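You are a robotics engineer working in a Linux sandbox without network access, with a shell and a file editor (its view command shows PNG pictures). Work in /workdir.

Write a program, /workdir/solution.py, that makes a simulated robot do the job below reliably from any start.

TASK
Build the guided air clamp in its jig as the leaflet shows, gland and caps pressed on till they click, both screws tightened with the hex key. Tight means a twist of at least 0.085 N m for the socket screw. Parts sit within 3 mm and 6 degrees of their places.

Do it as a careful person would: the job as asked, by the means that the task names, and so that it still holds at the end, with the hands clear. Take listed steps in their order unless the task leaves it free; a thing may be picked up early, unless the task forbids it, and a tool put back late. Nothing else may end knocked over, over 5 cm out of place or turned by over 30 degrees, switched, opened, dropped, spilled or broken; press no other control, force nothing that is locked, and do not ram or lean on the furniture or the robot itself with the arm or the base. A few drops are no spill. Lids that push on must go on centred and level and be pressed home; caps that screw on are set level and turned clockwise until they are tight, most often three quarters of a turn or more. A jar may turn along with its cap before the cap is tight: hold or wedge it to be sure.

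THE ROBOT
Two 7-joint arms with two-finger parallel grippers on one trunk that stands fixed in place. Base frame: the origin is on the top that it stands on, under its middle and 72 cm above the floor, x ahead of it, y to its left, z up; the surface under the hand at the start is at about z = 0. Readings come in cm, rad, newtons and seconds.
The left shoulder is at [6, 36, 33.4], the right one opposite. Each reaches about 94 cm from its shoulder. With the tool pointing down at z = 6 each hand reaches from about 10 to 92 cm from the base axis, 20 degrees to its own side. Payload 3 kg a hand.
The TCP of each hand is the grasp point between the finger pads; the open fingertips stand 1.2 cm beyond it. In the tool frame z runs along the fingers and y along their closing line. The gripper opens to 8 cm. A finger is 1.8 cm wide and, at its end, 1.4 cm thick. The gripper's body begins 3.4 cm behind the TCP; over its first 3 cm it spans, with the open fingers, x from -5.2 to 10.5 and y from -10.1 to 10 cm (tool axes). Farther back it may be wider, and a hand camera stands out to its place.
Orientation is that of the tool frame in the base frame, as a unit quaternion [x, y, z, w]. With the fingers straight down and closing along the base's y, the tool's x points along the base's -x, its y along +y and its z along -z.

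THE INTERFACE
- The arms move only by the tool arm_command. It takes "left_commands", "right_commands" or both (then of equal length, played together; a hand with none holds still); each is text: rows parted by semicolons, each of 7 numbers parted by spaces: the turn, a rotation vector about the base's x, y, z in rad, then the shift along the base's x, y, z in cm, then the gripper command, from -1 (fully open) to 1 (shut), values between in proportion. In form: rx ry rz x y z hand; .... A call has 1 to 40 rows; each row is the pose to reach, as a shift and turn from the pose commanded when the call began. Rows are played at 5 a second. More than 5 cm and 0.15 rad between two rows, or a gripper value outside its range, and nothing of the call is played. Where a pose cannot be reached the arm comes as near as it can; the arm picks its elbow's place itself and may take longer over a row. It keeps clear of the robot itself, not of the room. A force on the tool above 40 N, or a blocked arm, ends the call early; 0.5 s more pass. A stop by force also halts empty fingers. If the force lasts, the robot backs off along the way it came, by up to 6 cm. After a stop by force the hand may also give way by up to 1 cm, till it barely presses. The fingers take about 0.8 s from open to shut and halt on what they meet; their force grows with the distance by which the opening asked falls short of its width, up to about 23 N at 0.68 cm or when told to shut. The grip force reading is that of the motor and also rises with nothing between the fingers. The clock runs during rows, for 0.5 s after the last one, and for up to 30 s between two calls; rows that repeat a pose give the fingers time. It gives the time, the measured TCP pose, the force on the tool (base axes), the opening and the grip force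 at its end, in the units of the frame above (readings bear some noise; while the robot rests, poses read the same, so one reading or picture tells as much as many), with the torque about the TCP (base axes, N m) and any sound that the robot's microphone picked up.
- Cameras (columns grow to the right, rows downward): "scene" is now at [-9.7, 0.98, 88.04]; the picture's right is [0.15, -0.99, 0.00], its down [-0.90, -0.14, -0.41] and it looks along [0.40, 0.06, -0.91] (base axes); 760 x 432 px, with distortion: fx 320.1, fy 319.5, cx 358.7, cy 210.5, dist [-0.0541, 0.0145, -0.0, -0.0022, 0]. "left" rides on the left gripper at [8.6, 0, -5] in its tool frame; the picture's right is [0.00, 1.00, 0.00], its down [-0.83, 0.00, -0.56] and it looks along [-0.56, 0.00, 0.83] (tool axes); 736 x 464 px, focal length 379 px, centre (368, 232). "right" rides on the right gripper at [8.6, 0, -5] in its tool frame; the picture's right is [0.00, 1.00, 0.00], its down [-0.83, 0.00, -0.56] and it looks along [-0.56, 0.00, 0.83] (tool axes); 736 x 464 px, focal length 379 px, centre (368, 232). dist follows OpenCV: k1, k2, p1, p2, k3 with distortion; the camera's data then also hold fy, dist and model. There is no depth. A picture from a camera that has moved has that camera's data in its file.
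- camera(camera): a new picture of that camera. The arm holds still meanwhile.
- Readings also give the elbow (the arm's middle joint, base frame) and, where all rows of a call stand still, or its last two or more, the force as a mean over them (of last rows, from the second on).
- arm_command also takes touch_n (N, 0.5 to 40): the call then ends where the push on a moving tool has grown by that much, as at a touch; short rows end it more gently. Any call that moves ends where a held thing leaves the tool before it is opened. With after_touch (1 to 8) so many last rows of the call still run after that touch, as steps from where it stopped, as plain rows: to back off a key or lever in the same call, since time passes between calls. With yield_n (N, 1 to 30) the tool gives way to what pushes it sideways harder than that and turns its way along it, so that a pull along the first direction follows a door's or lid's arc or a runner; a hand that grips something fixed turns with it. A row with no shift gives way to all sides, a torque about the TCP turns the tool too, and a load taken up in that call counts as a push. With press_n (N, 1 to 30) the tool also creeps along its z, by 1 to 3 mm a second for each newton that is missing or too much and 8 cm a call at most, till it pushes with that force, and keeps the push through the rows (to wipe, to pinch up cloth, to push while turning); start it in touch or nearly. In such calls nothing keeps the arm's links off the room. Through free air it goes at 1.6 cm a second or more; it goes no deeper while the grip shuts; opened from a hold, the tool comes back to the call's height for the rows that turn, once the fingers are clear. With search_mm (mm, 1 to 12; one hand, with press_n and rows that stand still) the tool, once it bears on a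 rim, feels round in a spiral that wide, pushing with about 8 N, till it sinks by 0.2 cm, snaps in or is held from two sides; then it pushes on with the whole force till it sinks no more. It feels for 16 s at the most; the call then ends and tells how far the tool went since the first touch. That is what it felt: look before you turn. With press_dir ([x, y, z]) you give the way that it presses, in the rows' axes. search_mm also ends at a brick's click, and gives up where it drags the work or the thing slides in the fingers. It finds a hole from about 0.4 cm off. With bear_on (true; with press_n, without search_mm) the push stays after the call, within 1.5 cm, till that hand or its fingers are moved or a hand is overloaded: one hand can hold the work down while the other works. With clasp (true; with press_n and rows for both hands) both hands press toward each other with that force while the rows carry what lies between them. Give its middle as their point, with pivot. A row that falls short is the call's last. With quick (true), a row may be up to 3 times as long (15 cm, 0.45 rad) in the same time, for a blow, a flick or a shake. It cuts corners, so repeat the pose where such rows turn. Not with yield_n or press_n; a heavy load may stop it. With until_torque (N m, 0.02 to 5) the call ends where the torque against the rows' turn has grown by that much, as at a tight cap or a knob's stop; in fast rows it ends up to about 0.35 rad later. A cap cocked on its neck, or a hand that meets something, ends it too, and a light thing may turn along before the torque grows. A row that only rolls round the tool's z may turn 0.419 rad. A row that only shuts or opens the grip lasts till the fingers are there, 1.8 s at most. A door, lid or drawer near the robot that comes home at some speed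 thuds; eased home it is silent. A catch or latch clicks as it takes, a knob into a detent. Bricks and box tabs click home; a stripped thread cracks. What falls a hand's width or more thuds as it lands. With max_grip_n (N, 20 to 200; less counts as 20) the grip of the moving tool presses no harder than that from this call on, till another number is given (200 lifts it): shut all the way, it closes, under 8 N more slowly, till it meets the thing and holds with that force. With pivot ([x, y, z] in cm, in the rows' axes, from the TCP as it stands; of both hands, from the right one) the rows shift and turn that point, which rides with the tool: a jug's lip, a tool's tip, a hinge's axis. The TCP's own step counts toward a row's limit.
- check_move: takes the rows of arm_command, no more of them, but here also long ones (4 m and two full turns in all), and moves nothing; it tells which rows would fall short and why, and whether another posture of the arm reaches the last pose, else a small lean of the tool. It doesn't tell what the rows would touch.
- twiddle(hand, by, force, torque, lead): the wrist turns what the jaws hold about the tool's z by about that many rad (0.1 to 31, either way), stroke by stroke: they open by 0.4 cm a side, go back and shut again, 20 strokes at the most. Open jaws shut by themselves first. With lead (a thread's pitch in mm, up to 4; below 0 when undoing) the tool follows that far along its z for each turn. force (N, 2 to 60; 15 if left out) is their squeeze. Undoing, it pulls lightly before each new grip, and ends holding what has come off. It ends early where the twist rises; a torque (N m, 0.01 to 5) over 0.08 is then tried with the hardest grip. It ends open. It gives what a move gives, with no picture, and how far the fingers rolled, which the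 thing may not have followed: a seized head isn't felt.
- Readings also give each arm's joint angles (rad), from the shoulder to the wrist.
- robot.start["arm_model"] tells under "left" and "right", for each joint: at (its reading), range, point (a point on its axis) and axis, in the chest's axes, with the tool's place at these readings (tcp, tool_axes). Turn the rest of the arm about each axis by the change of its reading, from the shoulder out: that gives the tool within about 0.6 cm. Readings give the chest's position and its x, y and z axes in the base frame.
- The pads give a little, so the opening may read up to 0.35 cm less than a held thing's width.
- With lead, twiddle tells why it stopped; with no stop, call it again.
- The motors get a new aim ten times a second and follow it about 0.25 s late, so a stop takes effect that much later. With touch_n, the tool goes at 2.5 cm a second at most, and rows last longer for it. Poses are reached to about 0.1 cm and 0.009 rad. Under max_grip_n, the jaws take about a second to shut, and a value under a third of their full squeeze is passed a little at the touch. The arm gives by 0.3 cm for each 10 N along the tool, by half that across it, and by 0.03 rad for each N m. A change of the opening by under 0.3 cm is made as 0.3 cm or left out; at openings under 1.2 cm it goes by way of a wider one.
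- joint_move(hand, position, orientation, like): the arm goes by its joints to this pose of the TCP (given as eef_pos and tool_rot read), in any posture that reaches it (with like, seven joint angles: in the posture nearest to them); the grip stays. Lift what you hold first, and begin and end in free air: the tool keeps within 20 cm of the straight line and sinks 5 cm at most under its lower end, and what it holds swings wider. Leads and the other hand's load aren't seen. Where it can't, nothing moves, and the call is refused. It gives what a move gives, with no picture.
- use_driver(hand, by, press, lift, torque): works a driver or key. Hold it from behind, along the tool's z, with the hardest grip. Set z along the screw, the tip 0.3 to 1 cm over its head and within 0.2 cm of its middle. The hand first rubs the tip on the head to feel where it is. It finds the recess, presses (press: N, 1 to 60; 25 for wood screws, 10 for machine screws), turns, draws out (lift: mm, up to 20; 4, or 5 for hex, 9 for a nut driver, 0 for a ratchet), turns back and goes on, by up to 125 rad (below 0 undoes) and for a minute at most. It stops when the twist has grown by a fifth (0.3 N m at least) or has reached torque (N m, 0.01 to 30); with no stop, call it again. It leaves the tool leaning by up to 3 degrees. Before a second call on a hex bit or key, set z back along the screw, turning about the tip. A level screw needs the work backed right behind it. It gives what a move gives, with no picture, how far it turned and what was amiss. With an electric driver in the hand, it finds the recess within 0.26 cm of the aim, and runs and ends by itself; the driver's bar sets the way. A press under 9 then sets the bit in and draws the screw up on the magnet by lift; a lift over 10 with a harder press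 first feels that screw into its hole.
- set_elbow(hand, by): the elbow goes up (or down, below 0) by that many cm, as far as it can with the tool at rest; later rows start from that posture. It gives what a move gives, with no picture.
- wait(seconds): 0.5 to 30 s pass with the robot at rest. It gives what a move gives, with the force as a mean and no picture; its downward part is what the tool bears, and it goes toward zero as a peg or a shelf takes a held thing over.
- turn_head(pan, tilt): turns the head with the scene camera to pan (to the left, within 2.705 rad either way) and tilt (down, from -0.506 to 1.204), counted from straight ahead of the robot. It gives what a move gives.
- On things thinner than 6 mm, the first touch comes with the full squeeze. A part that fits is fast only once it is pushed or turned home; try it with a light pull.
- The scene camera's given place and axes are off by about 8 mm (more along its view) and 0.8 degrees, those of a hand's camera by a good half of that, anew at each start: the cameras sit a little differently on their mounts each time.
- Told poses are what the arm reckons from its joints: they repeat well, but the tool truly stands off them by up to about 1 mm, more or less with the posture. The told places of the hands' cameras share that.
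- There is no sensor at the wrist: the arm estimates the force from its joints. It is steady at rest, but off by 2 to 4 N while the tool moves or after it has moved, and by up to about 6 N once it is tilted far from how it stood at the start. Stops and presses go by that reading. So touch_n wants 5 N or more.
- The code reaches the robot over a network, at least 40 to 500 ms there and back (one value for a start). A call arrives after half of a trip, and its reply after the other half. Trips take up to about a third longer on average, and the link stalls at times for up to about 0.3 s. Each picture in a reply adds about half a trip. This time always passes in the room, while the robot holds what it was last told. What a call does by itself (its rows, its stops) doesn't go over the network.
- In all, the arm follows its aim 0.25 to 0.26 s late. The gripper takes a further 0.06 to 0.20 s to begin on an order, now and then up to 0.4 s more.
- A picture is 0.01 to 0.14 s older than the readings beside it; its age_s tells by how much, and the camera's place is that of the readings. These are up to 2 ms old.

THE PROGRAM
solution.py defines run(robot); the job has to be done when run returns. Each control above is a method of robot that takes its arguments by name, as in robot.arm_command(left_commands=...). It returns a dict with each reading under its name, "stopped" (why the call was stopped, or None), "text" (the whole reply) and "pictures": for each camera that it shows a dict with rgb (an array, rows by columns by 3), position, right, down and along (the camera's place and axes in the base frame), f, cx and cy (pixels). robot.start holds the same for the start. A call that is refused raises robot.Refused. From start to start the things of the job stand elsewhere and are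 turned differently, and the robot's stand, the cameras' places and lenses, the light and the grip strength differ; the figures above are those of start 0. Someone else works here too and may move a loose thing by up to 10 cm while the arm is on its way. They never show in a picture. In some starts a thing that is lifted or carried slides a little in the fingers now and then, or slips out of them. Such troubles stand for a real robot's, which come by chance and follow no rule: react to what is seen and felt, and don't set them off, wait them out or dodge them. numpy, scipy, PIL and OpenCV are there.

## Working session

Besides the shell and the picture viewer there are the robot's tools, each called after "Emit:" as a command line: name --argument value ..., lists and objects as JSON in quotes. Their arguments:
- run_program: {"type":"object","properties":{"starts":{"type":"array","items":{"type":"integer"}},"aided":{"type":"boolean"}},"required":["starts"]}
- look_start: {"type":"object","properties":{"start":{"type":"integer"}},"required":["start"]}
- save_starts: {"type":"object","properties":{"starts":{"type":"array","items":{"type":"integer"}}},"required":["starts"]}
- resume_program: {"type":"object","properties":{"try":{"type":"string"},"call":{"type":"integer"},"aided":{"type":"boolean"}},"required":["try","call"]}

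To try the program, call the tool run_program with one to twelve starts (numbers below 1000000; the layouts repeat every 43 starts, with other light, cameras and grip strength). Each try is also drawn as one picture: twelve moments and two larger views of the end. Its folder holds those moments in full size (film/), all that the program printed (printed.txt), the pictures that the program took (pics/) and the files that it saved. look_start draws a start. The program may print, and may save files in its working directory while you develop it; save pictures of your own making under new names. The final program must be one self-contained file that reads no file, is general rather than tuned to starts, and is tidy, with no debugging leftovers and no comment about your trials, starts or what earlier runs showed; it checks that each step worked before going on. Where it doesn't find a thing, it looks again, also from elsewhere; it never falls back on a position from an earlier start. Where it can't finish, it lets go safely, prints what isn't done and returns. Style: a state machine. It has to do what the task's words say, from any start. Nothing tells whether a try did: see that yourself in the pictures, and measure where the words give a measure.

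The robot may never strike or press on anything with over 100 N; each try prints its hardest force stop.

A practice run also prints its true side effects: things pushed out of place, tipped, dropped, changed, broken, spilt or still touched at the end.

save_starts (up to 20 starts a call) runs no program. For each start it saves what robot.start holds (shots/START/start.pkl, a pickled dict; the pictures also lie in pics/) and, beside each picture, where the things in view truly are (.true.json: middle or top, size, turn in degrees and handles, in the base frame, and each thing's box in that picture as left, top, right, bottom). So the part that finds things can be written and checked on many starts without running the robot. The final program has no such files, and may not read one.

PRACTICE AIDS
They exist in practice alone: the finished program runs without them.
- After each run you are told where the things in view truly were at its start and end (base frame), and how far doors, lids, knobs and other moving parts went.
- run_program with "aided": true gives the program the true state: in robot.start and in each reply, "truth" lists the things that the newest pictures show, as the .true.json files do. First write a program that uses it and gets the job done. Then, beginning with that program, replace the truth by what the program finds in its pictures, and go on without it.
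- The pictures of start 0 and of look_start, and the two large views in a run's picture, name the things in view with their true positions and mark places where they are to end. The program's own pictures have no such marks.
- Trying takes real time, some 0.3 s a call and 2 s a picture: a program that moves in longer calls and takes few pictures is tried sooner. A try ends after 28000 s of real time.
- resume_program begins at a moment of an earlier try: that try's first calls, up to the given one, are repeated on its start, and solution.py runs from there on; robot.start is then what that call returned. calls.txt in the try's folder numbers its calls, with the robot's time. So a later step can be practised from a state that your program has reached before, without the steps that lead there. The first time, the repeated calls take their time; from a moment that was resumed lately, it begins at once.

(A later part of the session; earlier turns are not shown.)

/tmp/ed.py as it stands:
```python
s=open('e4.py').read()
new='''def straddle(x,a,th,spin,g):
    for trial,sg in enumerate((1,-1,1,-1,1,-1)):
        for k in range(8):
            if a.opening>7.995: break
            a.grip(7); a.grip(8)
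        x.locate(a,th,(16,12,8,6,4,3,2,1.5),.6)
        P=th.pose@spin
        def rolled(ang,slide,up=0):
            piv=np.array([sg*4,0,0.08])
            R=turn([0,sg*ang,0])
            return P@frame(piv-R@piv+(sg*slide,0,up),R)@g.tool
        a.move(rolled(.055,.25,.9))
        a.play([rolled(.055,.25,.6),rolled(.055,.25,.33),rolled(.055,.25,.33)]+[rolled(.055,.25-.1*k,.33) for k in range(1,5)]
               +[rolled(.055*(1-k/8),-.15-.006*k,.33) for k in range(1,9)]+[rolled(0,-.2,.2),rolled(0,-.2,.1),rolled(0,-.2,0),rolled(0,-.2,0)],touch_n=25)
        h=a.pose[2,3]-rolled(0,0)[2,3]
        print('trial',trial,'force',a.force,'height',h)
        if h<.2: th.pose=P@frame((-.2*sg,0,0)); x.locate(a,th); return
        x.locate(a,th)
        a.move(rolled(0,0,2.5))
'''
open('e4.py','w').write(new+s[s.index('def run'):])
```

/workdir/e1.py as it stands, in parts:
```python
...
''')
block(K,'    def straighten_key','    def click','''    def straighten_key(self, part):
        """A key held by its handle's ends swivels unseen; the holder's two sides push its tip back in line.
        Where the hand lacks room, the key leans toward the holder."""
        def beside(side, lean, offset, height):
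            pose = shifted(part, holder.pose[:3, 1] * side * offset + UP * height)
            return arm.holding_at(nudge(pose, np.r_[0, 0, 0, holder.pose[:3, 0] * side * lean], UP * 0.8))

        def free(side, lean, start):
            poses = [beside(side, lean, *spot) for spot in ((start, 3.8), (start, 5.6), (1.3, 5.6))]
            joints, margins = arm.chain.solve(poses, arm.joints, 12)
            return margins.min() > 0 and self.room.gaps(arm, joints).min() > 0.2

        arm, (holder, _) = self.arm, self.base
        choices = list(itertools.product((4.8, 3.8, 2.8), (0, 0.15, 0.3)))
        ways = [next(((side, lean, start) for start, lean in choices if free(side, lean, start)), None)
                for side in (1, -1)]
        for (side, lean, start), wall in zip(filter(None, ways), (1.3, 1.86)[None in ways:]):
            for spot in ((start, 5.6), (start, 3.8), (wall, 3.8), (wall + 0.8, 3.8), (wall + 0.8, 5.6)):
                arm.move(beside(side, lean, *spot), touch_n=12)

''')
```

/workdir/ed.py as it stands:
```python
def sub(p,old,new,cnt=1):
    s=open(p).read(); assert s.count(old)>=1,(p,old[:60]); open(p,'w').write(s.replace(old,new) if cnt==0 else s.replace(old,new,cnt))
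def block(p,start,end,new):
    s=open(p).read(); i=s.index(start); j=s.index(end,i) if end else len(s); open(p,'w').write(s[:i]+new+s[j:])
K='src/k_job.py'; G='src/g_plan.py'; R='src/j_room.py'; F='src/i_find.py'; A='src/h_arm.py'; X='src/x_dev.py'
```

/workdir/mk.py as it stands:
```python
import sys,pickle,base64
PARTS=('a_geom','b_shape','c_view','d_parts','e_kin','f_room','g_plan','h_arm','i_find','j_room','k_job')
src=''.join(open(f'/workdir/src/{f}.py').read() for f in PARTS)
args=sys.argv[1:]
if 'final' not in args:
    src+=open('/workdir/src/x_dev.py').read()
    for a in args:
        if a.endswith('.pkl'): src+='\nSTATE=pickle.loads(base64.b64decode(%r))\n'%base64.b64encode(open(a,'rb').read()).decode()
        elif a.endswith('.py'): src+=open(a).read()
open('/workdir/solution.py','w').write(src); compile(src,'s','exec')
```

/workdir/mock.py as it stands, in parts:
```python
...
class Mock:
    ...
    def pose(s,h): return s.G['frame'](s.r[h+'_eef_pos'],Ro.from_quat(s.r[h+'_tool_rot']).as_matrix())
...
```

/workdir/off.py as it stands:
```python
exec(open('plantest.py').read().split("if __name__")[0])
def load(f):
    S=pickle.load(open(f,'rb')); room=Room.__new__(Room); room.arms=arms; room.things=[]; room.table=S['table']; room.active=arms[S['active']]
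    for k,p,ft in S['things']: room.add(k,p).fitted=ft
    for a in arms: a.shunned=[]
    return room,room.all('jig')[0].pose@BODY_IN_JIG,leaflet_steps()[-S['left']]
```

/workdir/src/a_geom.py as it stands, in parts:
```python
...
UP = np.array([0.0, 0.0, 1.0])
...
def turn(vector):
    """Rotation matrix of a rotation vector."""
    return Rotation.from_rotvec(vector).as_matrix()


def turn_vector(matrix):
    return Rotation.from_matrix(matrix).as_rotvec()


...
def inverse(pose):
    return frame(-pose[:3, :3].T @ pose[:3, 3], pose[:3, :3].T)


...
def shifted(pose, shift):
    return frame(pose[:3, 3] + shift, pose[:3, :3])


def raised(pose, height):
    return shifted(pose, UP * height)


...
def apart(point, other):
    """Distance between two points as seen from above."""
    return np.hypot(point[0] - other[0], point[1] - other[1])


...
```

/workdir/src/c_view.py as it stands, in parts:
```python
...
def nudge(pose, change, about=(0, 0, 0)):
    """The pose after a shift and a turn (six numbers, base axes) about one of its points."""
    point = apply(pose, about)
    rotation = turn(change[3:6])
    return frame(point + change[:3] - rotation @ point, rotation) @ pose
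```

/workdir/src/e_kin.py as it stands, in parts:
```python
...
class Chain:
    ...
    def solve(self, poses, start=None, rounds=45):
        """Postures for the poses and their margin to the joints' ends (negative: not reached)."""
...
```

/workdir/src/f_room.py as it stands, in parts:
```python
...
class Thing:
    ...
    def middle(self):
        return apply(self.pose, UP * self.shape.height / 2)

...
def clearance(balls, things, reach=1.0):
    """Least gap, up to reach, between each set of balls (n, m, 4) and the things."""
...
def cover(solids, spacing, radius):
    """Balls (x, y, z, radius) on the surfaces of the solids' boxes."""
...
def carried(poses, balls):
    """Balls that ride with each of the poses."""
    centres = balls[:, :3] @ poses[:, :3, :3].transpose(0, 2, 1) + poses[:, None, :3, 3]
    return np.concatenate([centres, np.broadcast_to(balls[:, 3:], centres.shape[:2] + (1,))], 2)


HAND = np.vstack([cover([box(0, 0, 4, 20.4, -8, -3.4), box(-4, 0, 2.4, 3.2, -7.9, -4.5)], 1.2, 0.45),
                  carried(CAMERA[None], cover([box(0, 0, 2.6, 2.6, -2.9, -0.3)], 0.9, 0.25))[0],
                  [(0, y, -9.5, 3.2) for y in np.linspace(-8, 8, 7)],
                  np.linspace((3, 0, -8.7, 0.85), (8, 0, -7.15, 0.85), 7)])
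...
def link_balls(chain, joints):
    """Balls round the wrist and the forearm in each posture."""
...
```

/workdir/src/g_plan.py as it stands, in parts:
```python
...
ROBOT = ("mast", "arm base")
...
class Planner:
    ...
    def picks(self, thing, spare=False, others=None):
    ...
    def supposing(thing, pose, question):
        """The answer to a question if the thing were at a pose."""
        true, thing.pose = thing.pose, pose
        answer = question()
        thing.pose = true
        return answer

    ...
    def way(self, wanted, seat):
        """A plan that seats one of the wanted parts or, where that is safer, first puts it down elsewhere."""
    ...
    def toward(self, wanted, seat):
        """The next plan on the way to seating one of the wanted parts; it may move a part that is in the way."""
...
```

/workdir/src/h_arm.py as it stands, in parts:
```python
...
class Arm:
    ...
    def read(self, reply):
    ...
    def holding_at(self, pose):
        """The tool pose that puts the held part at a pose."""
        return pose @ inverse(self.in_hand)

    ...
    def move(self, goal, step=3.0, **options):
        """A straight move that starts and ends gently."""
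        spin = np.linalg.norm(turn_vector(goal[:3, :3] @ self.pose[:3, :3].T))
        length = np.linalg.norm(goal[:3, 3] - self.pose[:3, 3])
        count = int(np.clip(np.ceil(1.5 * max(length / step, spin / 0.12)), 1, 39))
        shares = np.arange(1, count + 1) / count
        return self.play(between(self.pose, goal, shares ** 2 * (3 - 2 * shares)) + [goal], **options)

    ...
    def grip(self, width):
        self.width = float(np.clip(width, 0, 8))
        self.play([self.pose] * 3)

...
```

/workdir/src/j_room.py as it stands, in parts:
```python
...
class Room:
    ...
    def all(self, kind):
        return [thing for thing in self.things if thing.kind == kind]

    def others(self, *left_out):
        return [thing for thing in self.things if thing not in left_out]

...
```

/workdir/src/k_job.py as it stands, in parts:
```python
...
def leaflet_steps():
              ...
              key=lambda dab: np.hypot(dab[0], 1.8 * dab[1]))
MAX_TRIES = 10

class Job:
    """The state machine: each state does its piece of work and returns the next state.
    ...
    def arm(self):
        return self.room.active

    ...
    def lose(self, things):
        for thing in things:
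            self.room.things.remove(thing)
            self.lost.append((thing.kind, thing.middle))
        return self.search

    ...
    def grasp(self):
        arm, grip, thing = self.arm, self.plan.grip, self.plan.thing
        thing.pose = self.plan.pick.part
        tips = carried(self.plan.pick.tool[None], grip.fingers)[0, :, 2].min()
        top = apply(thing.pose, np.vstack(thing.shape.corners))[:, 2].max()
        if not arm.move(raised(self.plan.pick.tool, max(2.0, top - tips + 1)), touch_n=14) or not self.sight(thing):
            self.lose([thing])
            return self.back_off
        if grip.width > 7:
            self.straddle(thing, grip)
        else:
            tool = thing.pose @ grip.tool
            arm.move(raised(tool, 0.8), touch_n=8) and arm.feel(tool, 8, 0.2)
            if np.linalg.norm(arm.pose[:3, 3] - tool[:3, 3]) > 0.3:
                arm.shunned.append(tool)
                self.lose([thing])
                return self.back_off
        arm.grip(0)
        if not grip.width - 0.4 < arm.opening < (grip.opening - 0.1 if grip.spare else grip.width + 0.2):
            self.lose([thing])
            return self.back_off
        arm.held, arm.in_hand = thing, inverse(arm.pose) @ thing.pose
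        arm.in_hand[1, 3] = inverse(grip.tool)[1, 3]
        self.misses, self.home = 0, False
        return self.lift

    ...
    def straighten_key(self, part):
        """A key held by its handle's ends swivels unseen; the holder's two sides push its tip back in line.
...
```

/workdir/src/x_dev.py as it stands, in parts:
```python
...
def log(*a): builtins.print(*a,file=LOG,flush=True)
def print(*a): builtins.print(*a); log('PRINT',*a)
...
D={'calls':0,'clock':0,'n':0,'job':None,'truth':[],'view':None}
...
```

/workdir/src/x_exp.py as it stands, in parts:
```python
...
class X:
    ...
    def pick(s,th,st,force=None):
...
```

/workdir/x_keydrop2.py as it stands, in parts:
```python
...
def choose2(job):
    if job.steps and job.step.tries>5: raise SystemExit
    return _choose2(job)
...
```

```bash
cd /workdir && ls runs/064_start93/s*.pkl && cat > t11.py <<'EOF'
import sys
exec(open('off.py').read())
room,B,step=load('runs/064_start31/s0052.pkl')
k=room.all('key')[0]; k.pose=pickle.load(open('/tmp/keyend.pkl','rb')); H=room.all('key holder')[0]
def chain(room):
    P=Planner(room); W=room.all('key'); t0=time.time(); out=[]
    for _ in range(4):
        p=P.toward(W,H.pose@leaflet_steps()[-1].seat)
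        if not p: out.append('NONE'); break
        out.append(f"{p.arm.side} c{p.cost:.1f} w{p.grip.width} tilt {np.degrees(np.arcsin(p.pick.tool[2,0])):.0f}>{np.degrees(np.arcsin(p.place.tool[2,0])):.0f} z{p.place.part[2,2]:.2f} {'seat' if p.seated else p.place.part[:2,3].round()}")
        if p.seated: break
        p.thing.pose=p.place.part
    print(round(time.time()-t0),out,flush=True)
chain(room)
import glob
for f in sorted(glob.glob('runs/064_start93/s*.pkl'))[-3:-1]:
    room,B,step=load(f); H=room.all('key holder')[0]; k=room.all('key')[0]
    print([(t.kind,t.middle.round(0)) for t in room.things if apart(t.middle,k.middle)<25], k.pose[:3,2].round(2))
    P=Planner(room)
    for a in range(8):
        w=turn(UP*a*np.pi/4)[:,0]; tr=np.array([shifted(k.pose,w*l) for l in (1,3,5,7)])
        print(a,clearance(carried(tr,cover(k.shape.solids,.8,.3)),room.others(k),5).round(1),len(P.supposing(k,tr[-1],lambda:P.picks(k,True))))
    print(len(P.picks(k,True)))
EOF
python t11.py
```

```text
runs/064_start93/s0050.pkl
runs/064_start93/s0072.pkl
runs/064_start93/s0091.pkl
runs/064_start93/s0154.pkl
runs/064_start93/s0180.pkl
runs/064_start93/s0199.pkl
runs/064_start93/s0238.pkl
runs/064_start93/s0268.pkl
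runs/064_start93/s0294.pkl
runs/064_start93/s0311.pkl
runs/064_start93/s0330.pkl
runs/064_start93/s0353.pkl
2 ['left c0.8 w1.92 tilt 30>-47 z1.00 seat']
[('leaflet', array([68., -6., 13.])), ('jig', array([34., -0.,  1.])), ('bush rack', array([45.,  8.,  1.])), ('screw rack', array([ 44., -13.,   1.])), ('key holder', array([ 44., -27.,   2.])), ('seal', array([ 30., -11.,   0.])), ('cap', array([ 49., -20.,   1.])), ('cap', array([41.,  7.,  1.])), ('cap', array([41.,  0.,  1.])), ('bush', array([51., 10.,  1.])), ('screw', array([ 40., -20.,   2.])), ('key', array([51., -9.,  1.]))] [ 0.13 -0.99 -0.  ]
0 [ 2.1  0.1 -1.5 -2.9] 0
1 [ 2.4  1.1 -0.3 -1.5] 0
2 [2.5 2.5 2.2 2.2] 0
3 [ 1.7  0.3 -1.1 -1.5] 984
4 [ 1.5 -0.5 -1.7 -1.7] 1340
5 [ 1.7  0.3 -0.6 -0.9] 202
6 [ 1.6 -0.3 -1.1  0. ] 0
7 [ 1.8  0.9 -0.6 -1.5] 0
0
[('leaflet', array([68., -6., 13.])), ('jig', array([34., -0.,  1.])), ('bush rack', array([45.,  8.,  1.])), ('screw rack', array([ 44., -13.,   1.])), ('seal', array([ 30., -11.,   0.])), ('cap', array([ 49., -20.,   1.])), ('cap', array([41.,  7.,  1.])), ('cap', array([41.,  0.,  1.])), ('bush', array([51., 10.,  1.])), ('screw', array([ 40., -20.,   2.])), ('rod', array([44., 19.,  6.])), ('key', array([51., -2.,  1.]))] [ 0.13 -0.99  0.  ]
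0 [ 2.4  0.4 -1.5 -2.8] 0
1 [ 2.7  1.4 -0.  -1.4] 0
2 [ 2.2  0.9 -0.7 -0.8] 0
3 [ 1.5  0.1 -1.3 -1.8] 2860
4 [ 1.2 -0.8 -1.5 -0.6] 2503
5 [ 1.5  0.3 -1.1 -1.6] 68
6 [2.2 2.5 2.5 2.1] 0
7 [ 2.7  1.2 -0.3 -1.5] 0
0
```

```bash
cd /workdir && python mk.py x_keydrop2.py
```

```text
(no output)
```

Emit:
run_program --starts '[27,70,31]' --aided true

```text
start 27: the program ran to its end; ended at 896 s after 363 calls; force stops 1, the hardest at 40 N; side effects: none; picture: runs/065_start27/film.png
truly, at the start (base frame, cm): cylinder body middle [32.8, 17.3, 3.0], turned -77.0 degrees; piston middle [18.0, 19.0, 5.2], turned -76.0 degrees; bumper ring middle [38.4, 27.3, 0.5], turned 109.0 degrees; guide bush middle [49.5, 14.4, 1.3], turned 143.0 degrees; guide rod middle [44.0, 25.5, 5.6], turned -90.0 degrees; guide bush middle [17.7, 12.6, 1.3], turned 172.0 degrees; guide rod middle [44.0, 19.5, 5.6], turned -90.0 degrees; push plate middle [21.3, -20.5, 0.6], turned 81.0 degrees; seal plate middle [49.4, -27.1, 0.4], turned -93.0 degrees; port block middle [9.6, -11.1, 1.5], turned 142.0 degrees; rod gland middle [16.5, -1.5, 0.9], turned 62.0 degrees; lock cap middle [26.8, -14.8, 0.8], turned 44.0 degrees; lock cap middle [48.9, -7.7, 0.8], turned -163.0 degrees; lock cap middle [50.3, 7.6, 0.8], turned 174.0 degrees; tee handle hex key middle [44.0, -27.0, 7.5], turned -90.0 degrees; leaflet middle [64.0, -1.8, 13.3], turned -94.0 degrees
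truly, at the end (base frame, cm): cylinder body middle [32.8, 17.3, 3.0], turned -77.0 degrees; piston middle [18.0, 19.0, 5.2], turned -76.0 degrees; bumper ring middle [38.4, 27.3, 0.5], turned 109.0 degrees; guide bush middle [49.5, 14.4, 1.3], turned 143.0 degrees; guide rod middle [44.0, 25.5, 5.6], turned -90.0 degrees; guide bush middle [17.7, 12.6, 1.3], turned 172.0 degrees; guide rod middle [44.0, 19.5, 5.6], turned -90.0 degrees; push plate middle [21.3, -20.5, 0.6], turned 81.0 degrees; seal plate middle [49.4, -27.6, 0.4], turned -91.0 degrees; port block middle [9.6, -11.1, 1.5], turned 142.0 degrees; rod gland middle [22.5, -9.7, 0.9], turned 80.0 degrees; lock cap middle [26.8, -14.8, 0.8], turned 44.0 degrees; lock cap middle [48.9, -7.7, 0.8], turned -163.0 degrees; lock cap middle [50.3, 7.6, 0.8], turned 174.0 degrees; tee handle hex key middle [62.7, -30.0, 1.0], turned 84.0 degrees; leaflet middle [64.0, -1.8, 13.3], turned -94.0 degrees
The key slipped out of the fingers.
The key slipped out of the fingers.
The key slipped out of the fingers.

start 70: the program ran to its end; ended at 844 s after 383 calls; force stops 0; side effects: none; picture: runs/065_start70/film.png
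truly, at the start (base frame, cm): cylinder body middle [32.8, 17.3, 3.0], turned -77.0 degrees; piston middle [18.0, 19.0, 5.2], turned -76.0 degrees; bumper ring middle [38.4, 27.3, 0.5], turned 109.0 degrees; guide bush middle [49.5, 14.4, 1.3], turned 143.0 degrees; guide rod middle [44.0, 25.5, 5.6], turned -90.0 degrees; guide bush middle [17.7, 12.6, 1.3], turned 172.0 degrees; guide rod middle [44.0, 19.5, 5.6], turned -90.0 degrees; push plate middle [21.3, -20.5, 0.6], turned 81.0 degrees; seal plate middle [49.4, -27.1, 0.4], turned -93.0 degrees; port block middle [9.6, -11.1, 1.5], turned 142.0 degrees; rod gland middle [16.5, -1.5, 0.9], turned 62.0 degrees; lock cap middle [26.8, -14.8, 0.8], turned 44.0 degrees; lock cap middle [48.9, -7.7, 0.8], turned -163.0 degrees; lock cap middle [50.3, 7.6, 0.8], turned 174.0 degrees; tee handle hex key middle [44.0, -27.0, 7.5], turned -90.0 degrees; leaflet middle [64.0, -1.8, 13.3], turned -94.0 degrees
truly, at the end (base frame, cm): cylinder body middle [32.8, 17.3, 3.0], turned -77.0 degrees; piston middle [18.0, 19.0, 5.2], turned -76.0 degrees; bumper ring middle [38.4, 27.3, 0.5], turned 109.0 degrees; guide bush middle [17.7, 12.6, 1.3], turned 172.0 degrees; push plate middle [21.3, -20.6, 0.6], turned 81.0 degrees; seal plate middle [49.4, -27.1, 0.4], turned -93.0 degrees; port block middle [9.6, -11.1, 1.5], turned 142.0 degrees; rod gland middle [16.5, -1.5, 0.9], turned 62.0 degrees; lock cap middle [-4.8, 14.3, 0.9], turned 134.0 degrees; socket screw middle [26.1, 9.7, 1.9], turned -44.0 degrees; socket screw middle [12.1, -23.0, 1.9], turned -41.0 degrees; tee handle hex key middle [20.3, -11.7, 1.8], turned 162.0 degrees
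The key slipped out of the fingers.
The key slipped out of the fingers.

start 31: the program ran to its end; ended at 756 s after 372 calls; force stops 0; side effects: none; picture: runs/065_start31/film.png
truly, at the start (base frame, cm): cylinder body middle [17.8, 11.3, 3.0], turned 114.0 degrees; piston middle [34.8, 31.2, 5.2], turned -92.0 degrees; bumper ring middle [41.8, 34.0, 0.5], turned 164.0 degrees; guide bush middle [18.1, 23.6, 1.3], turned 37.0 degrees; guide rod middle [44.0, 25.5, 5.6], turned -90.0 degrees; guide bush middle [50.6, 5.0, 1.3], turned -78.0 degrees; guide rod middle [44.0, 19.5, 5.6], turned -90.0 degrees; push plate middle [34.6, 12.1, 0.6], turned 76.0 degrees; seal plate middle [33.2, -15.4, 0.4], turned 141.0 degrees; port block middle [27.7, -27.1, 1.5], turned -44.0 degrees; rod gland middle [15.0, -6.1, 0.9], turned -105.0 degrees; lock cap middle [19.7, 0.1, 0.8], turned 29.0 degrees; lock cap middle [24.6, 0.7, 0.8], turned 121.0 degrees; lock cap middle [24.5, -4.0, 0.8], turned -85.0 degrees; socket screw middle [25.6, -12.1, 1.9], turned -54.0 degrees; tee handle hex key middle [44.0, -27.0, 7.5], turned -90.0 degrees
truly, at the end (base frame, cm): cylinder body middle [17.8, 11.3, 3.0], turned 114.0 degrees; piston middle [34.8, 31.2, 5.2], turned -92.0 degrees; bumper ring middle [41.8, 34.0, 0.5], turned 164.0 degrees; guide bush middle [18.1, 23.6, 1.3], turned 37.0 degrees; guide rod middle [44.0, 25.5, 5.6], turned -90.0 degrees; guide bush middle [50.6, 5.0, 1.3], turned -78.0 degrees; guide rod middle [44.0, 19.5, 5.6], turned -90.0 degrees; push plate middle [34.6, 12.1, 0.6], turned 76.0 degrees; seal plate middle [33.2, -15.4, 0.4], turned 141.0 degrees; port block middle [27.7, -27.1, 1.5], turned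 -44.0 degrees; rod gland middle [15.0, -6.1, 0.9], turned -105.0 degrees; lock cap middle [19.7, 0.1, 0.8], turned 29.0 degrees; lock cap middle [24.6, 0.7, 0.8], turned 121.0 degrees; lock cap middle [24.5, -4.0, 0.8], turned -85.0 degrees; socket screw middle [24.0, -10.8, 0.4], turned 16.0 degrees; socket screw middle [17.7, -13.9, 0.4], turned 154.0 degrees
The key slipped out of the fingers.
Trouble: the right arm does not get there with the key.
```

```bash
cd /workdir && for s in 27 70 31; do echo == $s; grep -n "SEEK\|DROP\|PLAN\|FAKE\|PRINT\|^insert\|^check_seat\|SEAT\|END" runs/065_start$s/log.txt | cut -c1-190; done
```

```text
== 27
6:   PLAN key left seat c0.4 tilt 0 from [ 43.96 -27.06   7.43] grip [ 0.   -0.   13.45] w 1.92
10:PRINT DROP key [ 29.76 -10.28  13.96]
13:PRINT The key slipped out of the fingers.
16:   SEEK key [ 29.76 -10.27   7.04] -> (array([ 22.88, -11.31,   0.98]), 'tilt', 90, '') v26
18:   PLAN key left aside [52.48 25.91  1.  ] c4.4 tilt 20 from [ 22.88 -11.31   0.98] grip [0.   0.55 9.15] w 0.55
24:PRINT The key slipped out of the fingers.
27:   SEEK key [29.42 -8.63  7.04] -> (array([28.38, -9.71,  7.11]), 'tilt', 180, '') v32
29:   PLAN key left aside [42.09 43.52  1.  ] c6.3 tilt 60 from [28.38 -9.71  7.11] grip [0.   0.7  8.67] w 0.55
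38:   PLAN key right seat c8.2 tilt -20 from [36.24 39.99  1.01] grip [ 0.    0.54 13.1 ] w 6.32
43:   PLAN key left aside [48.09 47.52  1.  ] c4.6 tilt 25 from [36.24 39.99  1.01] grip [0.   0.57 9.15] w 0.55
52:   PLAN key right seat c5.2 tilt 40 from [41.99 44.04  1.  ] grip [-0.   0.6 13.1] w 6.32
56:   FAKE swivel 0.0
57:insert call 159 t=415 
79:check_seat call 201 t=487 
83:      SEAT key -0.04 v44
85:   PLAN key left seat c0.5 tilt 0 from [ 43.99 -27.08   7.4 ] grip [ 0.    0.   13.45] w 1.92
90:PRINT DROP key [33.75 -7.61 15.19]
94:PRINT The key slipped out of the fingers.
97:   SEEK key [33.75 -7.6   7.04] -> (array([17.53,  1.9 ,  1.01]), 'tilt', 90, '') v50
99:   PLAN gland right aside [ 22. -10.   0.] c1.2 tilt 45 from [16.46 -1.48  0.88] grip [ 0.35 -0.    2.5 ] w 3.3
106:   SEEK gland [16.46 -1.48  0.88] -> (array([17.44, -0.1 ,  0.89]), 'tilt', 0, 'TRUE [17.4, -0.1, 0.9] tilt 0 yaw 76.0') v56
108:   PLAN gland right aside [ 22. -10.   0.] c0.2 tilt 30 from [17.44 -0.1   0.89] grip [0.   0.   2.51] w 3.3
126:   PLAN key right aside [ 39.52 -46.09   1.  ] c5.7 tilt 35 from [17.53  1.9   1.01] grip [-0.    0.6   8.45] w 0.55
128:   SEEK key [17.53  1.9   1.01] -> (array([21.18, -7.83,  1.66]), 'tilt', 94, '') v65
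130:   PLAN key left seat c11.7 tilt -30 from [21.18 -7.83  1.66] grip [ 0.02  0.54 12.36] w 6.32
135:   FAKE swivel 0.13
136:insert call 296 t=748 
143:check_seat call 314 t=785 
147:      SEAT key None v69
151:      SEAT key None v70
152:   SEEK key [ 43.99 -27.08   7.4 ] -> (array([ 61.24, -28.83,   0.99]), 'tilt', 90, '') v75
154:   PLAN key right aside [ 73.18 -34.59   0.98] c1.1 tilt 0 from [ 61.24 -28.83   0.99] grip [ 0.47  2.17 13.47] w 0
161:   SEEK key [ 61.24 -28.83   0.99] -> (array([ 62.78, -30.11,   0.98]), 'tilt', 90, 'TRUE [62.7, -30.0, 1.0] tilt 90 yaw 84.0') v80
162:END 895.7
== 70
6:   PLAN key left seat c0.4 tilt 0 from [ 44.   -26.98   7.45] grip [ 0.   -0.   13.45] w 1.92
10:PRINT DROP key [ 37.15 -13.66  12.52]
13:PRINT The key slipped out of the fingers.
16:   SEEK key [ 37.15 -13.66   7.04] -> (array([ 37.28, -33.99,   7.18]), 'tilt', 180, '') v26
18:   PLAN key right aside [ 42.09 -43.52   1.  ] c6.7 tilt 60 from [ 37.28 -33.99   7.18] grip [-0.    0.7   8.67] w 0.55
27:   PLAN key left seat c6.4 tilt -20 from [ 36.35 -40.03   0.99] grip [ 0.    0.54 13.1 ] w 6.32
32:   PLAN key left seat c21.7!? tilt 40 from [ 36.35 -40.03   0.99] grip [ 0.    0.61 12.05] w 6.32
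37:   PLAN key right aside [ 48.09 -47.52   1.  ] c4.6 tilt 25 from [ 36.35 -40.03   0.99] grip [0.   0.58 9.15] w 0.55
47:   PLAN key left seat c5.4 tilt -20 from [ 42.   -43.86   0.99] grip [ 0.    0.56 13.1 ] w 6.32
57:   FAKE swivel 0.13
58:insert call 156 t=393 
87:insert call 208 t=475 
106:check_seat call 250 t=544 
111:      SEAT key None v39
115:      SEAT key 0.18 v40
117:   PLAN key left seat c0.5 tilt 0 from [ 44.08 -27.02   7.43] grip [ 0.   -0.   13.45] w 1.92
121:PRINT DROP key [ 38.84 -12.7   10.57]
124:PRINT The key slipped out of the fingers.
127:   SEEK key [ 38.84 -12.7    7.04] -> (array([ 20.37, -11.68,   1.76]), 'tilt', 90, 'TRUE [20.3, -11.8, 1.8] tilt 90 yaw 162.0') v46
129:   PLAN key left seat c16.2! tilt -20 from [ 20.37 -11.68   1.76] grip [ 0.24  0.91 12.05] w 6.32
135:   SEEK key [ 20.34 -11.62   1.76] -> (array([ 20.3 , -11.71,   1.78]), 'tilt', 89, '') v52
137:   PLAN key left seat c16.2! tilt -20 from [ 20.3  -11.71   1.78] grip [ 0.24  0.91 12.06] w 6.32
143:   SEEK key [ 20.28 -11.69   1.76] -> (array([ 20.27, -11.7 ,   1.78]), 'tilt', 89, '') v58
145:   PLAN key left seat c16.2! tilt -20 from [ 20.27 -11.7    1.78] grip [ 0.24  0.91 12.06] w 6.32
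151:   SEEK key [ 20.23 -11.65   1.76] -> (array([ 20.22, -11.67,   1.77]), 'tilt', 89, '') v64
153:   PLAN key left seat c16.3! tilt -20 from [ 20.22 -11.67   1.77] grip [ 0.24  0.91 12.06] w 6.32
159:   SEEK key [ 20.17 -11.79   1.76] -> (array([ 20.25, -11.69,   1.95]), 'tilt', 91, '') v70
161:   PLAN key left seat c16.4! tilt -20 from [ 20.25 -11.69   1.95] grip [ 0.21  0.89 12.03] w 6.32
168:   SEEK key [ 20.19 -11.78   1.93] -> (array([ 20.33, -11.64,   1.79]), 'tilt', 90, '') v76
169:END 843.8
== 31
6:   PLAN key left seat c0.4 tilt 0 from [ 44.01 -26.97   7.45] grip [ 0.   -0.   13.45] w 1.92
10:PRINT DROP key [ 35.89 -12.71  14.65]
14:PRINT The key slipped out of the fingers.
17:   SEEK key [ 35.88 -12.71   7.04] -> (array([ 25.56, -11.21,   0.78]), 'tilt', 85, '') v26
19:   PLAN key right seat c10.6! tilt 20 from [ 25.56 -11.21   0.78] grip [-0.05  0.53 13.15] w 6.32
21:   PLAN key left seat c12.7? tilt 30 from [ 25.56 -11.21   0.78] grip [-0.05  0.58 13.15] w 6.32
23:   SEEK screw [ 25.62 -12.04   1.89] -> (array([ 24.05, -10.8 ,   0.41]), 'tilt', 86, 'TRUE [24.0, -10.8, 0.4] tilt 86 yaw 16.0') v31
24:   SEEK screw [ 21.79 -13.91   1.9 ] -> (array([ 17.8 , -13.83,   0.41]), 'tilt', 88, 'TRUE [17.7, -13.9, 0.4] tilt 85 yaw 156.0') v35
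26:   PLAN key left seat c12.7? tilt 30 from [ 25.56 -11.21   0.78] grip [-0.05  0.58 13.15] w 6.32
30:   FAKE swivel 0.13
31:insert call 120 t=313 
64:insert call 172 t=396 
117:insert call 254 t=524 
151:check_seat call 311 t=617 
156:      SEAT key None v41
160:      SEAT key None v42
161:   SEEK key [ 44.1  -26.97   7.4 ] -> (array([ 38.66, -28.66,   7.15]), 'tilt', 180, '') v46
163:   PLAN key left aside [60.09 41.52  1.  ] c9.1 tilt -50 from [ 38.66 -28.66   7.15] grip [ 0.   -1.05  8.59] w 0.55
172:   PLAN key right seat c4.5 tilt 20 from [54.06 38.    1.  ] grip [ 0.   -0.54 13.1 ] w 6.32
178:PRINT Trouble: the right arm does not get there with the key.
186:END 755.9
```

```bash
cd /workdir && sed -n 130,151p runs/065_start27/log.txt | cut -c1-190; echo; sed -n 129,136p runs/065_start70/log.txt | cut -c1-190; echo; sed -n 57,116p runs/065_start70/log.txt | cut -c1-150 | grep -v "touch_=6"; echo;  sed -n 26,160p runs/065_start31/log.txt | cut -c1-150 | grep -v "touch_=6" | paste -s -d' ' | sed 's/  */ /g' | fold -w 4000; sed -n 172,186p runs/065_start31/log.txt | cut -c1-190
```

```text
   PLAN key left seat c11.7 tilt -30 from [21.18 -7.83  1.66] grip [ 0.02  0.54 12.36] w 6.32
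grasp call 288 t=720 
      sight v67 [ 0.13 -0.   -0.01] [ 0.1  0.  -1.1] 0.51/98
      sight v67 [ 0.23 -0.03 -0.  ] [ 0.   0.  -2.5] 0.53/97
      [3 ] z=1.76 err [-0.01  0.02 -0.1 ] f [-0.9, -0.3, 1.0] w 6.36   
   FAKE swivel 0.13
insert call 296 t=748 
      measure_work v68 [0. 0. 0.] [0. 0. 0.] 0.00/0
      measure_work v68 [0. 0. 0.] [0. 0. 0.] 0.00/0
      [2 touch_=12] z=17.00 err [0.01 0.02 0.43] f [-0.9, -2.9, 6.3] w 6.36   
      [2 touch_=12] z=16.40 err [-0.27 -0.03 -0.17] f [-2.0, -1.7, 3.4] w 6.36   
      height -0.03
      [3 ] z=12.71 err [ 0.01  0.02 -0.02] f [-0.7, -2.1, 0.7] w 7.26  thud 
check_seat call 314 t=785 
      measure_work v69 [-0.09  0.04 -0.  ] [ 0.   0.  -0.1] 1.00/13
      seen_in_seat v69 [-0.03 -0.   -0.  ] [] 0.16/38
      seen_in_seat v69 [-0.05 -0.   -0.01] [] 0.13/38
      SEAT key None v69
      measure_work v70 [-0.09  0.01 -0.01] [ 0.   0.  -0.3] 0.95/111
      seen_in_seat v70 [-0.01  0.    0.02] [] 0.17/69
      seen_in_seat v70 [ 0.09 -0.   -0.11] [] 0.23/71
      SEAT key None v70

   PLAN key left seat c16.2! tilt -20 from [ 20.37 -11.68   1.76] grip [ 0.24  0.91 12.05] w 6.32
grasp call 280 t=604 
      sight v48 [-0.04  0.06 -0.01] [ 0.1 -0.  -0. ] 0.83/111
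      [3 ] z=2.70 err [-0.01  0.01  0.  ] f [1.4, 0.9, 1.9] w 6.55   
back_off call 285 t=620 
search call 287 t=624 
   SEEK key [ 20.34 -11.62   1.76] -> (array([ 20.3 , -11.71,   1.78]), 'tilt', 89, '') v52
choose call 296 t=638 key

   FAKE swivel 0.13
insert call 156 t=393 
      measure_work v37 [-0.05  0.08  0.  ] [0.  0.  0.2] 0.79/33
      [3 touch_=12] z=17.36 err [0.32 0.14 0.  ] f [2.9, 0.7, 1.0] w 6.34   
      height 4.44
      height 4.43
      height 4.45
      height 4.44
      height 4.42
      height 4.43
      height 4.45
      height 4.43
      height 4.42
      height 4.46
      height 4.44
      height 4.44
      height 4.44
insert call 208 t=475 
      measure_work v38 [-0.05  0.07 -0.  ] [-0.   0.   0.2] 0.94/31
      height 4.43
      height 4.44
      height 4.43
      height 4.45
      height 4.44
      height 4.44
      height 4.43
      height 4.44
      height 0.07
check_seat call 250 t=544 
      measure_work v39 [-0.05  0.    0.  ] [0. 0. 0.] 0.23/13
      measure_work v39 [-0.04  0.   -0.  ] [ 0.  0. -0.] 0.17/12
      seen_in_seat v39 [-0.04 -0.08 -0.02] [] 0.29/38
      seen_in_seat v39 [ 0.    0.02 -0.03] [] 0.34/38
      SEAT key None v39
      measure_work v40 [-0.08  0.06 -0.01] [ 0.  -0.   0.2] 0.98/106
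      seen_in_seat v40 [-0.11 -0.04  0.18] [] 0.61/67
      seen_in_seat v40 [-0.   -0.03 -0.02] [] 0.59/69
      SEAT key 0.18 v40
choose call 255 t=551 key

 PLAN key left seat c12.7? tilt 30 from [ 25.56 -11.21 0.78] grip [-0.05 0.58 13.15] w 6.32 grasp call 112 t=285 sight v37 [ 0.06 -0.02 0.01] [-0. 0.1 -0.1] 0.83/117 [3 ] z=1.93 err [0. 0. 0.] f [2.4, 0.8, -0.5] w 6.44 FAKE swivel 0.13 insert call 120 t=313 measure_work v38 [0. 0. 0.] [0. 0. 0.] 0.00/0 measure_work v38 [0. 0. 0.] [0. 0. 0.] 0.00/0 [3 touch_=12] z=19.06 err [ 1.27 -0.04 0.11] f [3.7, 0.5, -2.4] w 6.45 [3 touch_=12] z=18.41 err [ 0.91 -0.01 1.26] f [4.3, 0.8, -1.7] w 6.45 [3 touch_=12] z=18.01 err [-0.58 0.03 0.86] f [3.4, -0.5, -0.8] w 6.44 stopped in row 3 (left hand): the force on the tool changed [2 touch_=12] z=17.98 err [ 0.15 -0.07 0.83] f [2.4, 1.4, 0.9] w 6.44 stopped in row 2 (left hand): the force on the tool changed height 4.49 height 4.51 height 4.50 height 4.50 height 4.51 height 4.48 height 4.50 height 4.52 height 4.49 height 4.48 height 4.50 height 4.48 height 4.50 insert call 172 t=396 measure_work v39 [0. 0. 0.] [0. 0. 0.] 0.00/0 measure_work v39 [0. 0. 0.] [0. 0. 0.] 0.00/0 [3 touch_=12] z=19.05 err [1.41 0.03 0.1 ] f [4.6, 0.0, -2.8] w 6.44 [3 touch_=12] z=18.93 err [1.33 0.05 1.78] f [2.9, -0.1, -0.5] w 6.44 [3 touch_=12] z=17.97 err [-0.48 -0.13 0.82] f [2.5, -0.4, -0.3] w 6.44 stopped in row 3 (left hand): the force on the tool changed [2 touch_=12] z=18.00 err [ 0.2 -0.09 0.85] f [1.7, -0.6, -1.4] w 6.44 stopped in row 2 (left hand): the force on the tool changed height 4.50 height 4.50 height 4.49 height 4.51 height 4.48 height 4.50 height 4.51 height 4.52 height 4.51 height 4.49 height 4.48 height 4.51 height 4.50 height 4.49 height 4.49 height 4.51 height 4.48 height 4.49 height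 4.49 height 4.49 height 4.50 height 4.48 height 4.50 insert call 254 t=524 measure_work v40 [0. 0. 0.] [0. 0. 0.] 0.00/0 measure_work v40 [0. 0. 0.] [0. 0. 0.] 0.00/0 [3 touch_=12] z=19.03 err [ 1.42 -0.07 0.08] f [1.8, 1.1, -2.7] w 6.41 [3 touch_=12] z=18.93 err [ 1.31 -0.07 1.78] f [3.3, -1.6, -2.3] w 6.41 [3 touch_=12] z=17.99 err [-0.48 -0.04 0.84] f [3.1, 0.2, -0.9] w 6.41 stopped in row 3 (left hand): the force on the tool changed [2 touch_=12] z=17.99 err [ 0.18 -0.1 0.84] f [3.2, -0.7, -0.9] w 6.41 stopped in row 2 (left hand): the force on the tool changed height 4.47 height 4.49 height 4.47 height 4.48 height 4.48 height 4.48 height 4.48 height 4.48 height 4.48 height 4.47 height 4.47 height 4.47 height 4.49 height -0.03 check_seat call 311 t=617 measure_work v41 [0. 0. 0.] [0. 0. 0.] 0.00/0 measure_work v41 [0. 0. 0.] [0. 0. 0.] 0.00/0 seen_in_seat v41 [ 0.01 -0.01 -0.06] [] 0.05/115 seen_in_seat v41 [-0. -0.02 -0. ] [] 0.09/103 SEAT key None v41 measure_work v42 [-0.06 0.05 -0.01] [-0. 0. 0.3] 0.90/121 seen_in_seat v42 [-0.01 0.01 0.02] [] 0.16/67 seen_in_seat v42 [-0.02 0.02 0.02] [] 0.19/69 SEAT key None v42
   PLAN key right seat c4.5 tilt 20 from [54.06 38.    1.  ] grip [ 0.   -0.54 13.1 ] w 6.32
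grasp call 354 t=711 
      sight v52 [ 0.11 -0.03  0.01] [-0.   0.   0.1] 0.74/114
      [3 ] z=1.56 err [-0.01  0.03 -0.07] f [-0.3, -1.0, 1.1] w 6.36   
      [6 ] z=39.17 err [-0.06 -0.04 -2.83] f [-0.4, -2.2, 0.9] w 6.36   
      REFUSED joint_move it found no way there; nothing moved [ 36. -20.  42.]
PRINT Trouble: the right arm does not get there with the key.
back_off call 361 t=736 
put_back call 361 t=736 
set_down call 363 t=738 
      [15 touch_=6] z=1.50 err [-0.01  0.05  0.31] f [-1.1, -1.0, 2.8] w 6.36 stopped in row 15 (right hand): the force on the tool change  
      height -0.08
      sight v54 [ 0.04 -0.01 -0.  ] [-0.  -0.   1.5] 0.48/113
      sight v54 [ 0.15 -0.13  0.01] [-0.   0.1  0.4] 0.83/113
END 755.9
```

```bash
cd /workdir && cat > e2.py <<'EOF'
exec(open('ed.py').read())
block(K,'    def straighten_key','    def click','''    def straighten_key(self, part):
        """A key held by its handle's ends swivels unseen. So a side of the holder pushes its tip farther over than
        that, which tells how the key then sits."""
        def swivelled(angle):
            return arm.in_hand @ nudge(np.eye(4), np.r_[0, 0, 0, angle, 0, 0], UP * 13.1)

        arm, (holder, _) = self.arm, self.base
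        across = holder.pose[:3, 1] * np.sign(holder.pose[:3, 1] @ part[:3, 1])
        things, ways = [thing for thing in self.room.others(arm.held) if thing.kind not in ROBOT], []
        for side, (lean, start) in itertools.product((1, -1), ((0.15, 6.1), (0, 4.3), (-0.15, 2.5))):
            spots = [(lean, start, 5.6), (lean, start, 3.6)]
            spots += [(0.15, offset, height) for offset, height in ((1.86, 3.8), (2.6, 3.8), (2.6, 5.6), (0, 0))]
            tools = np.array([shifted(part, across * side * offset + UP * height) @ inverse(swivelled(side * angle))
                              for angle, offset, height in spots])
            joints, margins = arm.chain.solve(tools, arm.joints, 12)
            gaps = clearance(np.concatenate([carried(tools, HAND), link_balls(arm.chain, joints)], 1), things, 2)
            ways.append((min(gaps.min(), 5 * margins.min()), side, tools))
        for space, side, tools in sorted(ways, key=lambda way: -way[0]):
            if space > 0 and all(map(arm.reaches, tools[[1, 2, -1]])):
                for tool in tools[:-1]:
                    arm.move(tool, touch_n=15)
                arm.in_hand = swivelled(side * 0.15)
                arm.move(arm.holding_at(raised(part, 5.6)))
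                return

''')
sub(K,'''else grip.width + 0.2):
            self.lose([thing])
''','''else grip.width + 0.2):
            arm.shunned += [arm.pose] * (self.step.tries > 1)
            self.lose([thing])
''')
sub(K,'MAX_TRIES = 10','MAX_TRIES = 14')
EOF
python e2.py && sed -i 's/job.step.tries>5/job.step.tries>6/' x_keydrop2.py && cat >> x_keydrop2.py <<'EOF'
_sk=Job.straighten_key
def sk(job,part):
    a=job.arm.in_hand; c=D['calls']; _sk(job,part); log('   STRAIGHT',turn_vector((inverse(a)@job.arm.in_hand)[:3,:3]).round(2),D['calls']-c,'w',job.arm.opening)
Job.straighten_key=sk
EOF
python mk.py x_keydrop2.py
```

```text
(no output)
```

Emit:
run_program --starts '[27,28,31]' --aided true

```text
start 27: the program ran to its end; ended at 654 s after 287 calls; force stops 0; side effects: none; picture: runs/066_start27/film.png
truly, at the start (base frame, cm): cylinder body middle [32.8, 17.3, 3.0], turned -77.0 degrees; piston middle [18.0, 19.0, 5.2], turned -76.0 degrees; bumper ring middle [38.4, 27.3, 0.5], turned 109.0 degrees; guide bush middle [49.5, 14.4, 1.3], turned 143.0 degrees; guide rod middle [44.0, 25.5, 5.6], turned -90.0 degrees; guide bush middle [17.7, 12.6, 1.3], turned 172.0 degrees; guide rod middle [44.0, 19.5, 5.6], turned -90.0 degrees; push plate middle [21.3, -20.5, 0.6], turned 81.0 degrees; seal plate middle [49.4, -27.1, 0.4], turned -93.0 degrees; port block middle [9.6, -11.1, 1.5], turned 142.0 degrees; rod gland middle [16.5, -1.5, 0.9], turned 62.0 degrees; lock cap middle [26.8, -14.8, 0.8], turned 44.0 degrees; lock cap middle [48.9, -7.7, 0.8], turned -163.0 degrees; lock cap middle [50.3, 7.6, 0.8], turned 174.0 degrees; tee handle hex key middle [44.0, -27.0, 7.5], turned -90.0 degrees; leaflet middle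 [64.0, -1.8, 13.3], turned -94.0 degrees
truly, at the end (base frame, cm): cylinder body middle [32.8, 17.3, 3.0], turned -77.0 degrees; piston middle [18.0, 19.0, 5.2], turned -76.0 degrees; bumper ring middle [38.4, 27.3, 0.5], turned 109.0 degrees; guide bush middle [49.5, 14.4, 1.3], turned 143.0 degrees; guide rod middle [44.0, 25.5, 5.6], turned -90.0 degrees; guide bush middle [17.7, 12.6, 1.3], turned 172.0 degrees; guide rod middle [44.0, 19.5, 5.6], turned -90.0 degrees; push plate middle [21.3, -20.5, 0.6], turned 81.0 degrees; seal plate middle [49.4, -27.1, 0.4], turned -93.0 degrees; port block middle [36.1, 38.1, 1.5], turned -151.0 degrees; rod gland middle [16.5, -1.5, 0.9], turned 62.0 degrees; lock cap middle [26.8, -14.8, 0.8], turned 44.0 degrees; lock cap middle [46.6, -7.0, 0.8], turned -164.0 degrees; lock cap middle [50.3, 7.6, 0.8], turned 174.0 degrees; socket screw middle [26.1, 9.7, 1.9], turned -44.0 degrees; socket screw middle [12.1, -23.0, 1.9], turned -41.0 degrees
The key slipped out of the fingers.
The key slipped out of the fingers.
The key slipped out of the fingers.
The key slipped out of the fingers.
The clamp is built, both screws are tight and the key is back in its holder.

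start 28: the program ran to its end; ended at 863 s after 497 calls; force stops 0; side effects: none; picture: runs/066_start28/film.png
truly, at the start (base frame, cm): cylinder body middle [17.1, 21.8, 3.0], turned -110.0 degrees; piston middle [32.8, 17.0, 5.2], turned -114.0 degrees; bumper ring middle [22.7, 7.0, 0.5], turned 113.0 degrees; guide bush middle [28.1, 17.5, 1.3], turned 118.0 degrees; guide rod middle [39.0, 30.5, 5.6], turned -90.0 degrees; guide bush middle [33.0, -5.6, 1.3], turned 4.0 degrees; guide rod middle [39.0, 24.5, 5.6], turned -90.0 degrees; push plate middle [13.7, 1.1, 0.6], turned -14.0 degrees; seal plate middle [46.1, 3.6, 0.4], turned -101.0 degrees; port block middle [10.0, -13.3, 1.5], turned 103.0 degrees; rod gland middle [30.5, 38.2, 0.9], turned -88.0 degrees; lock cap middle [24.3, -10.1, 0.8], turned 174.0 degrees; lock cap middle [15.9, -5.1, 0.8], turned -27.0 degrees; lock cap middle [25.1, -36.3, 0.8], turned -18.0 degrees; leaflet middle [60.6, 4.4, 13.3], turned -88.0 degrees; tee handle hex key middle [39.0, -22.0, 7.5], turned -90.0 degrees
truly, at the end (base frame, cm): cylinder body middle [17.1, 21.9, 3.0], turned -111.0 degrees; piston middle [32.8, 17.0, 5.2], turned -114.0 degrees; bumper ring middle [22.7, 7.0, 0.5], turned 113.0 degrees; guide bush middle [28.1, 17.5, 1.3], turned 118.0 degrees; guide rod middle [39.0, 30.5, 5.6], turned -90.0 degrees; guide bush middle [33.0, -5.6, 1.3], turned 4.0 degrees; guide rod middle [39.0, 24.5, 5.6], turned -90.0 degrees; push plate middle [13.6, 1.1, 0.6], turned -14.0 degrees; port block middle [10.0, -13.3, 1.5], turned 103.0 degrees; rod gland middle [30.5, 38.2, 0.9], turned -88.0 degrees; lock cap middle [24.3, -10.1, 0.8], turned 174.0 degrees; lock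 cap middle [15.9, -5.1, 0.8], turned -27.0 degrees; lock cap middle [25.1, -36.3, 0.8], turned -18.0 degrees; socket screw middle [45.9, -15.4, 1.9], turned 130.0 degrees; tee handle hex key middle [39.0, -21.9, 7.5], turned -109.0 degrees; leaflet middle [60.6, 4.4, 13.3], turned -88.0 degrees
The key slipped out of the fingers.
The key slipped out of the fingers.
The key slipped out of the fingers.
The clamp is built, both screws are tight and the key is back in its holder.

start 31: the program ran to its end; ended at 1092 s after 555 calls; force stops 0; side effects: none; picture: runs/066_start31/film.png
truly, at the start (base frame, cm): cylinder body middle [17.8, 11.3, 3.0], turned 114.0 degrees; piston middle [34.8, 31.2, 5.2], turned -92.0 degrees; bumper ring middle [41.8, 34.0, 0.5], turned 164.0 degrees; guide bush middle [18.1, 23.6, 1.3], turned 37.0 degrees; guide rod middle [44.0, 25.5, 5.6], turned -90.0 degrees; guide bush middle [50.6, 5.0, 1.3], turned -78.0 degrees; guide rod middle [44.0, 19.5, 5.6], turned -90.0 degrees; push plate middle [34.6, 12.1, 0.6], turned 76.0 degrees; seal plate middle [33.2, -15.4, 0.4], turned 141.0 degrees; port block middle [27.7, -27.1, 1.5], turned -44.0 degrees; rod gland middle [15.0, -6.1, 0.9], turned -105.0 degrees; lock cap middle [19.7, 0.1, 0.8], turned 29.0 degrees; lock cap middle [24.6, 0.7, 0.8], turned 121.0 degrees; lock cap middle [24.5, -4.0, 0.8], turned -85.0 degrees; socket screw middle [25.6, -12.1, 1.9], turned -54.0 degrees; tee handle hex key middle [44.0, -27.0, 7.5], turned -90.0 degrees
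truly, at the end (base frame, cm): cylinder body middle [17.8, 11.3, 3.0], turned 114.0 degrees; piston middle [34.8, 31.2, 5.2], turned -92.0 degrees; bumper ring middle [41.8, 34.0, 0.5], turned 164.0 degrees; guide bush middle [18.1, 23.6, 1.3], turned 37.0 degrees; guide rod middle [44.0, 25.5, 5.6], turned -90.0 degrees; guide bush middle [50.6, 5.0, 1.3], turned -78.0 degrees; guide rod middle [44.0, 19.5, 5.6], turned -90.0 degrees; push plate middle [34.6, 12.1, 0.6], turned 76.0 degrees; seal plate middle [33.2, -15.4, 0.4], turned 141.0 degrees; port block middle [27.7, -27.1, 1.5], turned -44.0 degrees; rod gland middle [14.9, -6.0, 0.9], turned -107.0 degrees; lock cap middle [19.7, 0.1, 0.8], turned 28.0 degrees; lock cap middle [24.6, 0.7, 0.8], turned 121.0 degrees; lock cap middle [24.5, -4.0, 0.8], turned -85.0 degrees; socket screw middle [25.6, -12.1, 1.9], turned -54.0 degrees; socket screw middle [21.7, -14.0, 1.9], turned -13.0 degrees
The key slipped out of the fingers.
The key slipped out of the fingers.
The key slipped out of the fingers.
The clamp is built, both screws are tight and the key is back in its holder.
```

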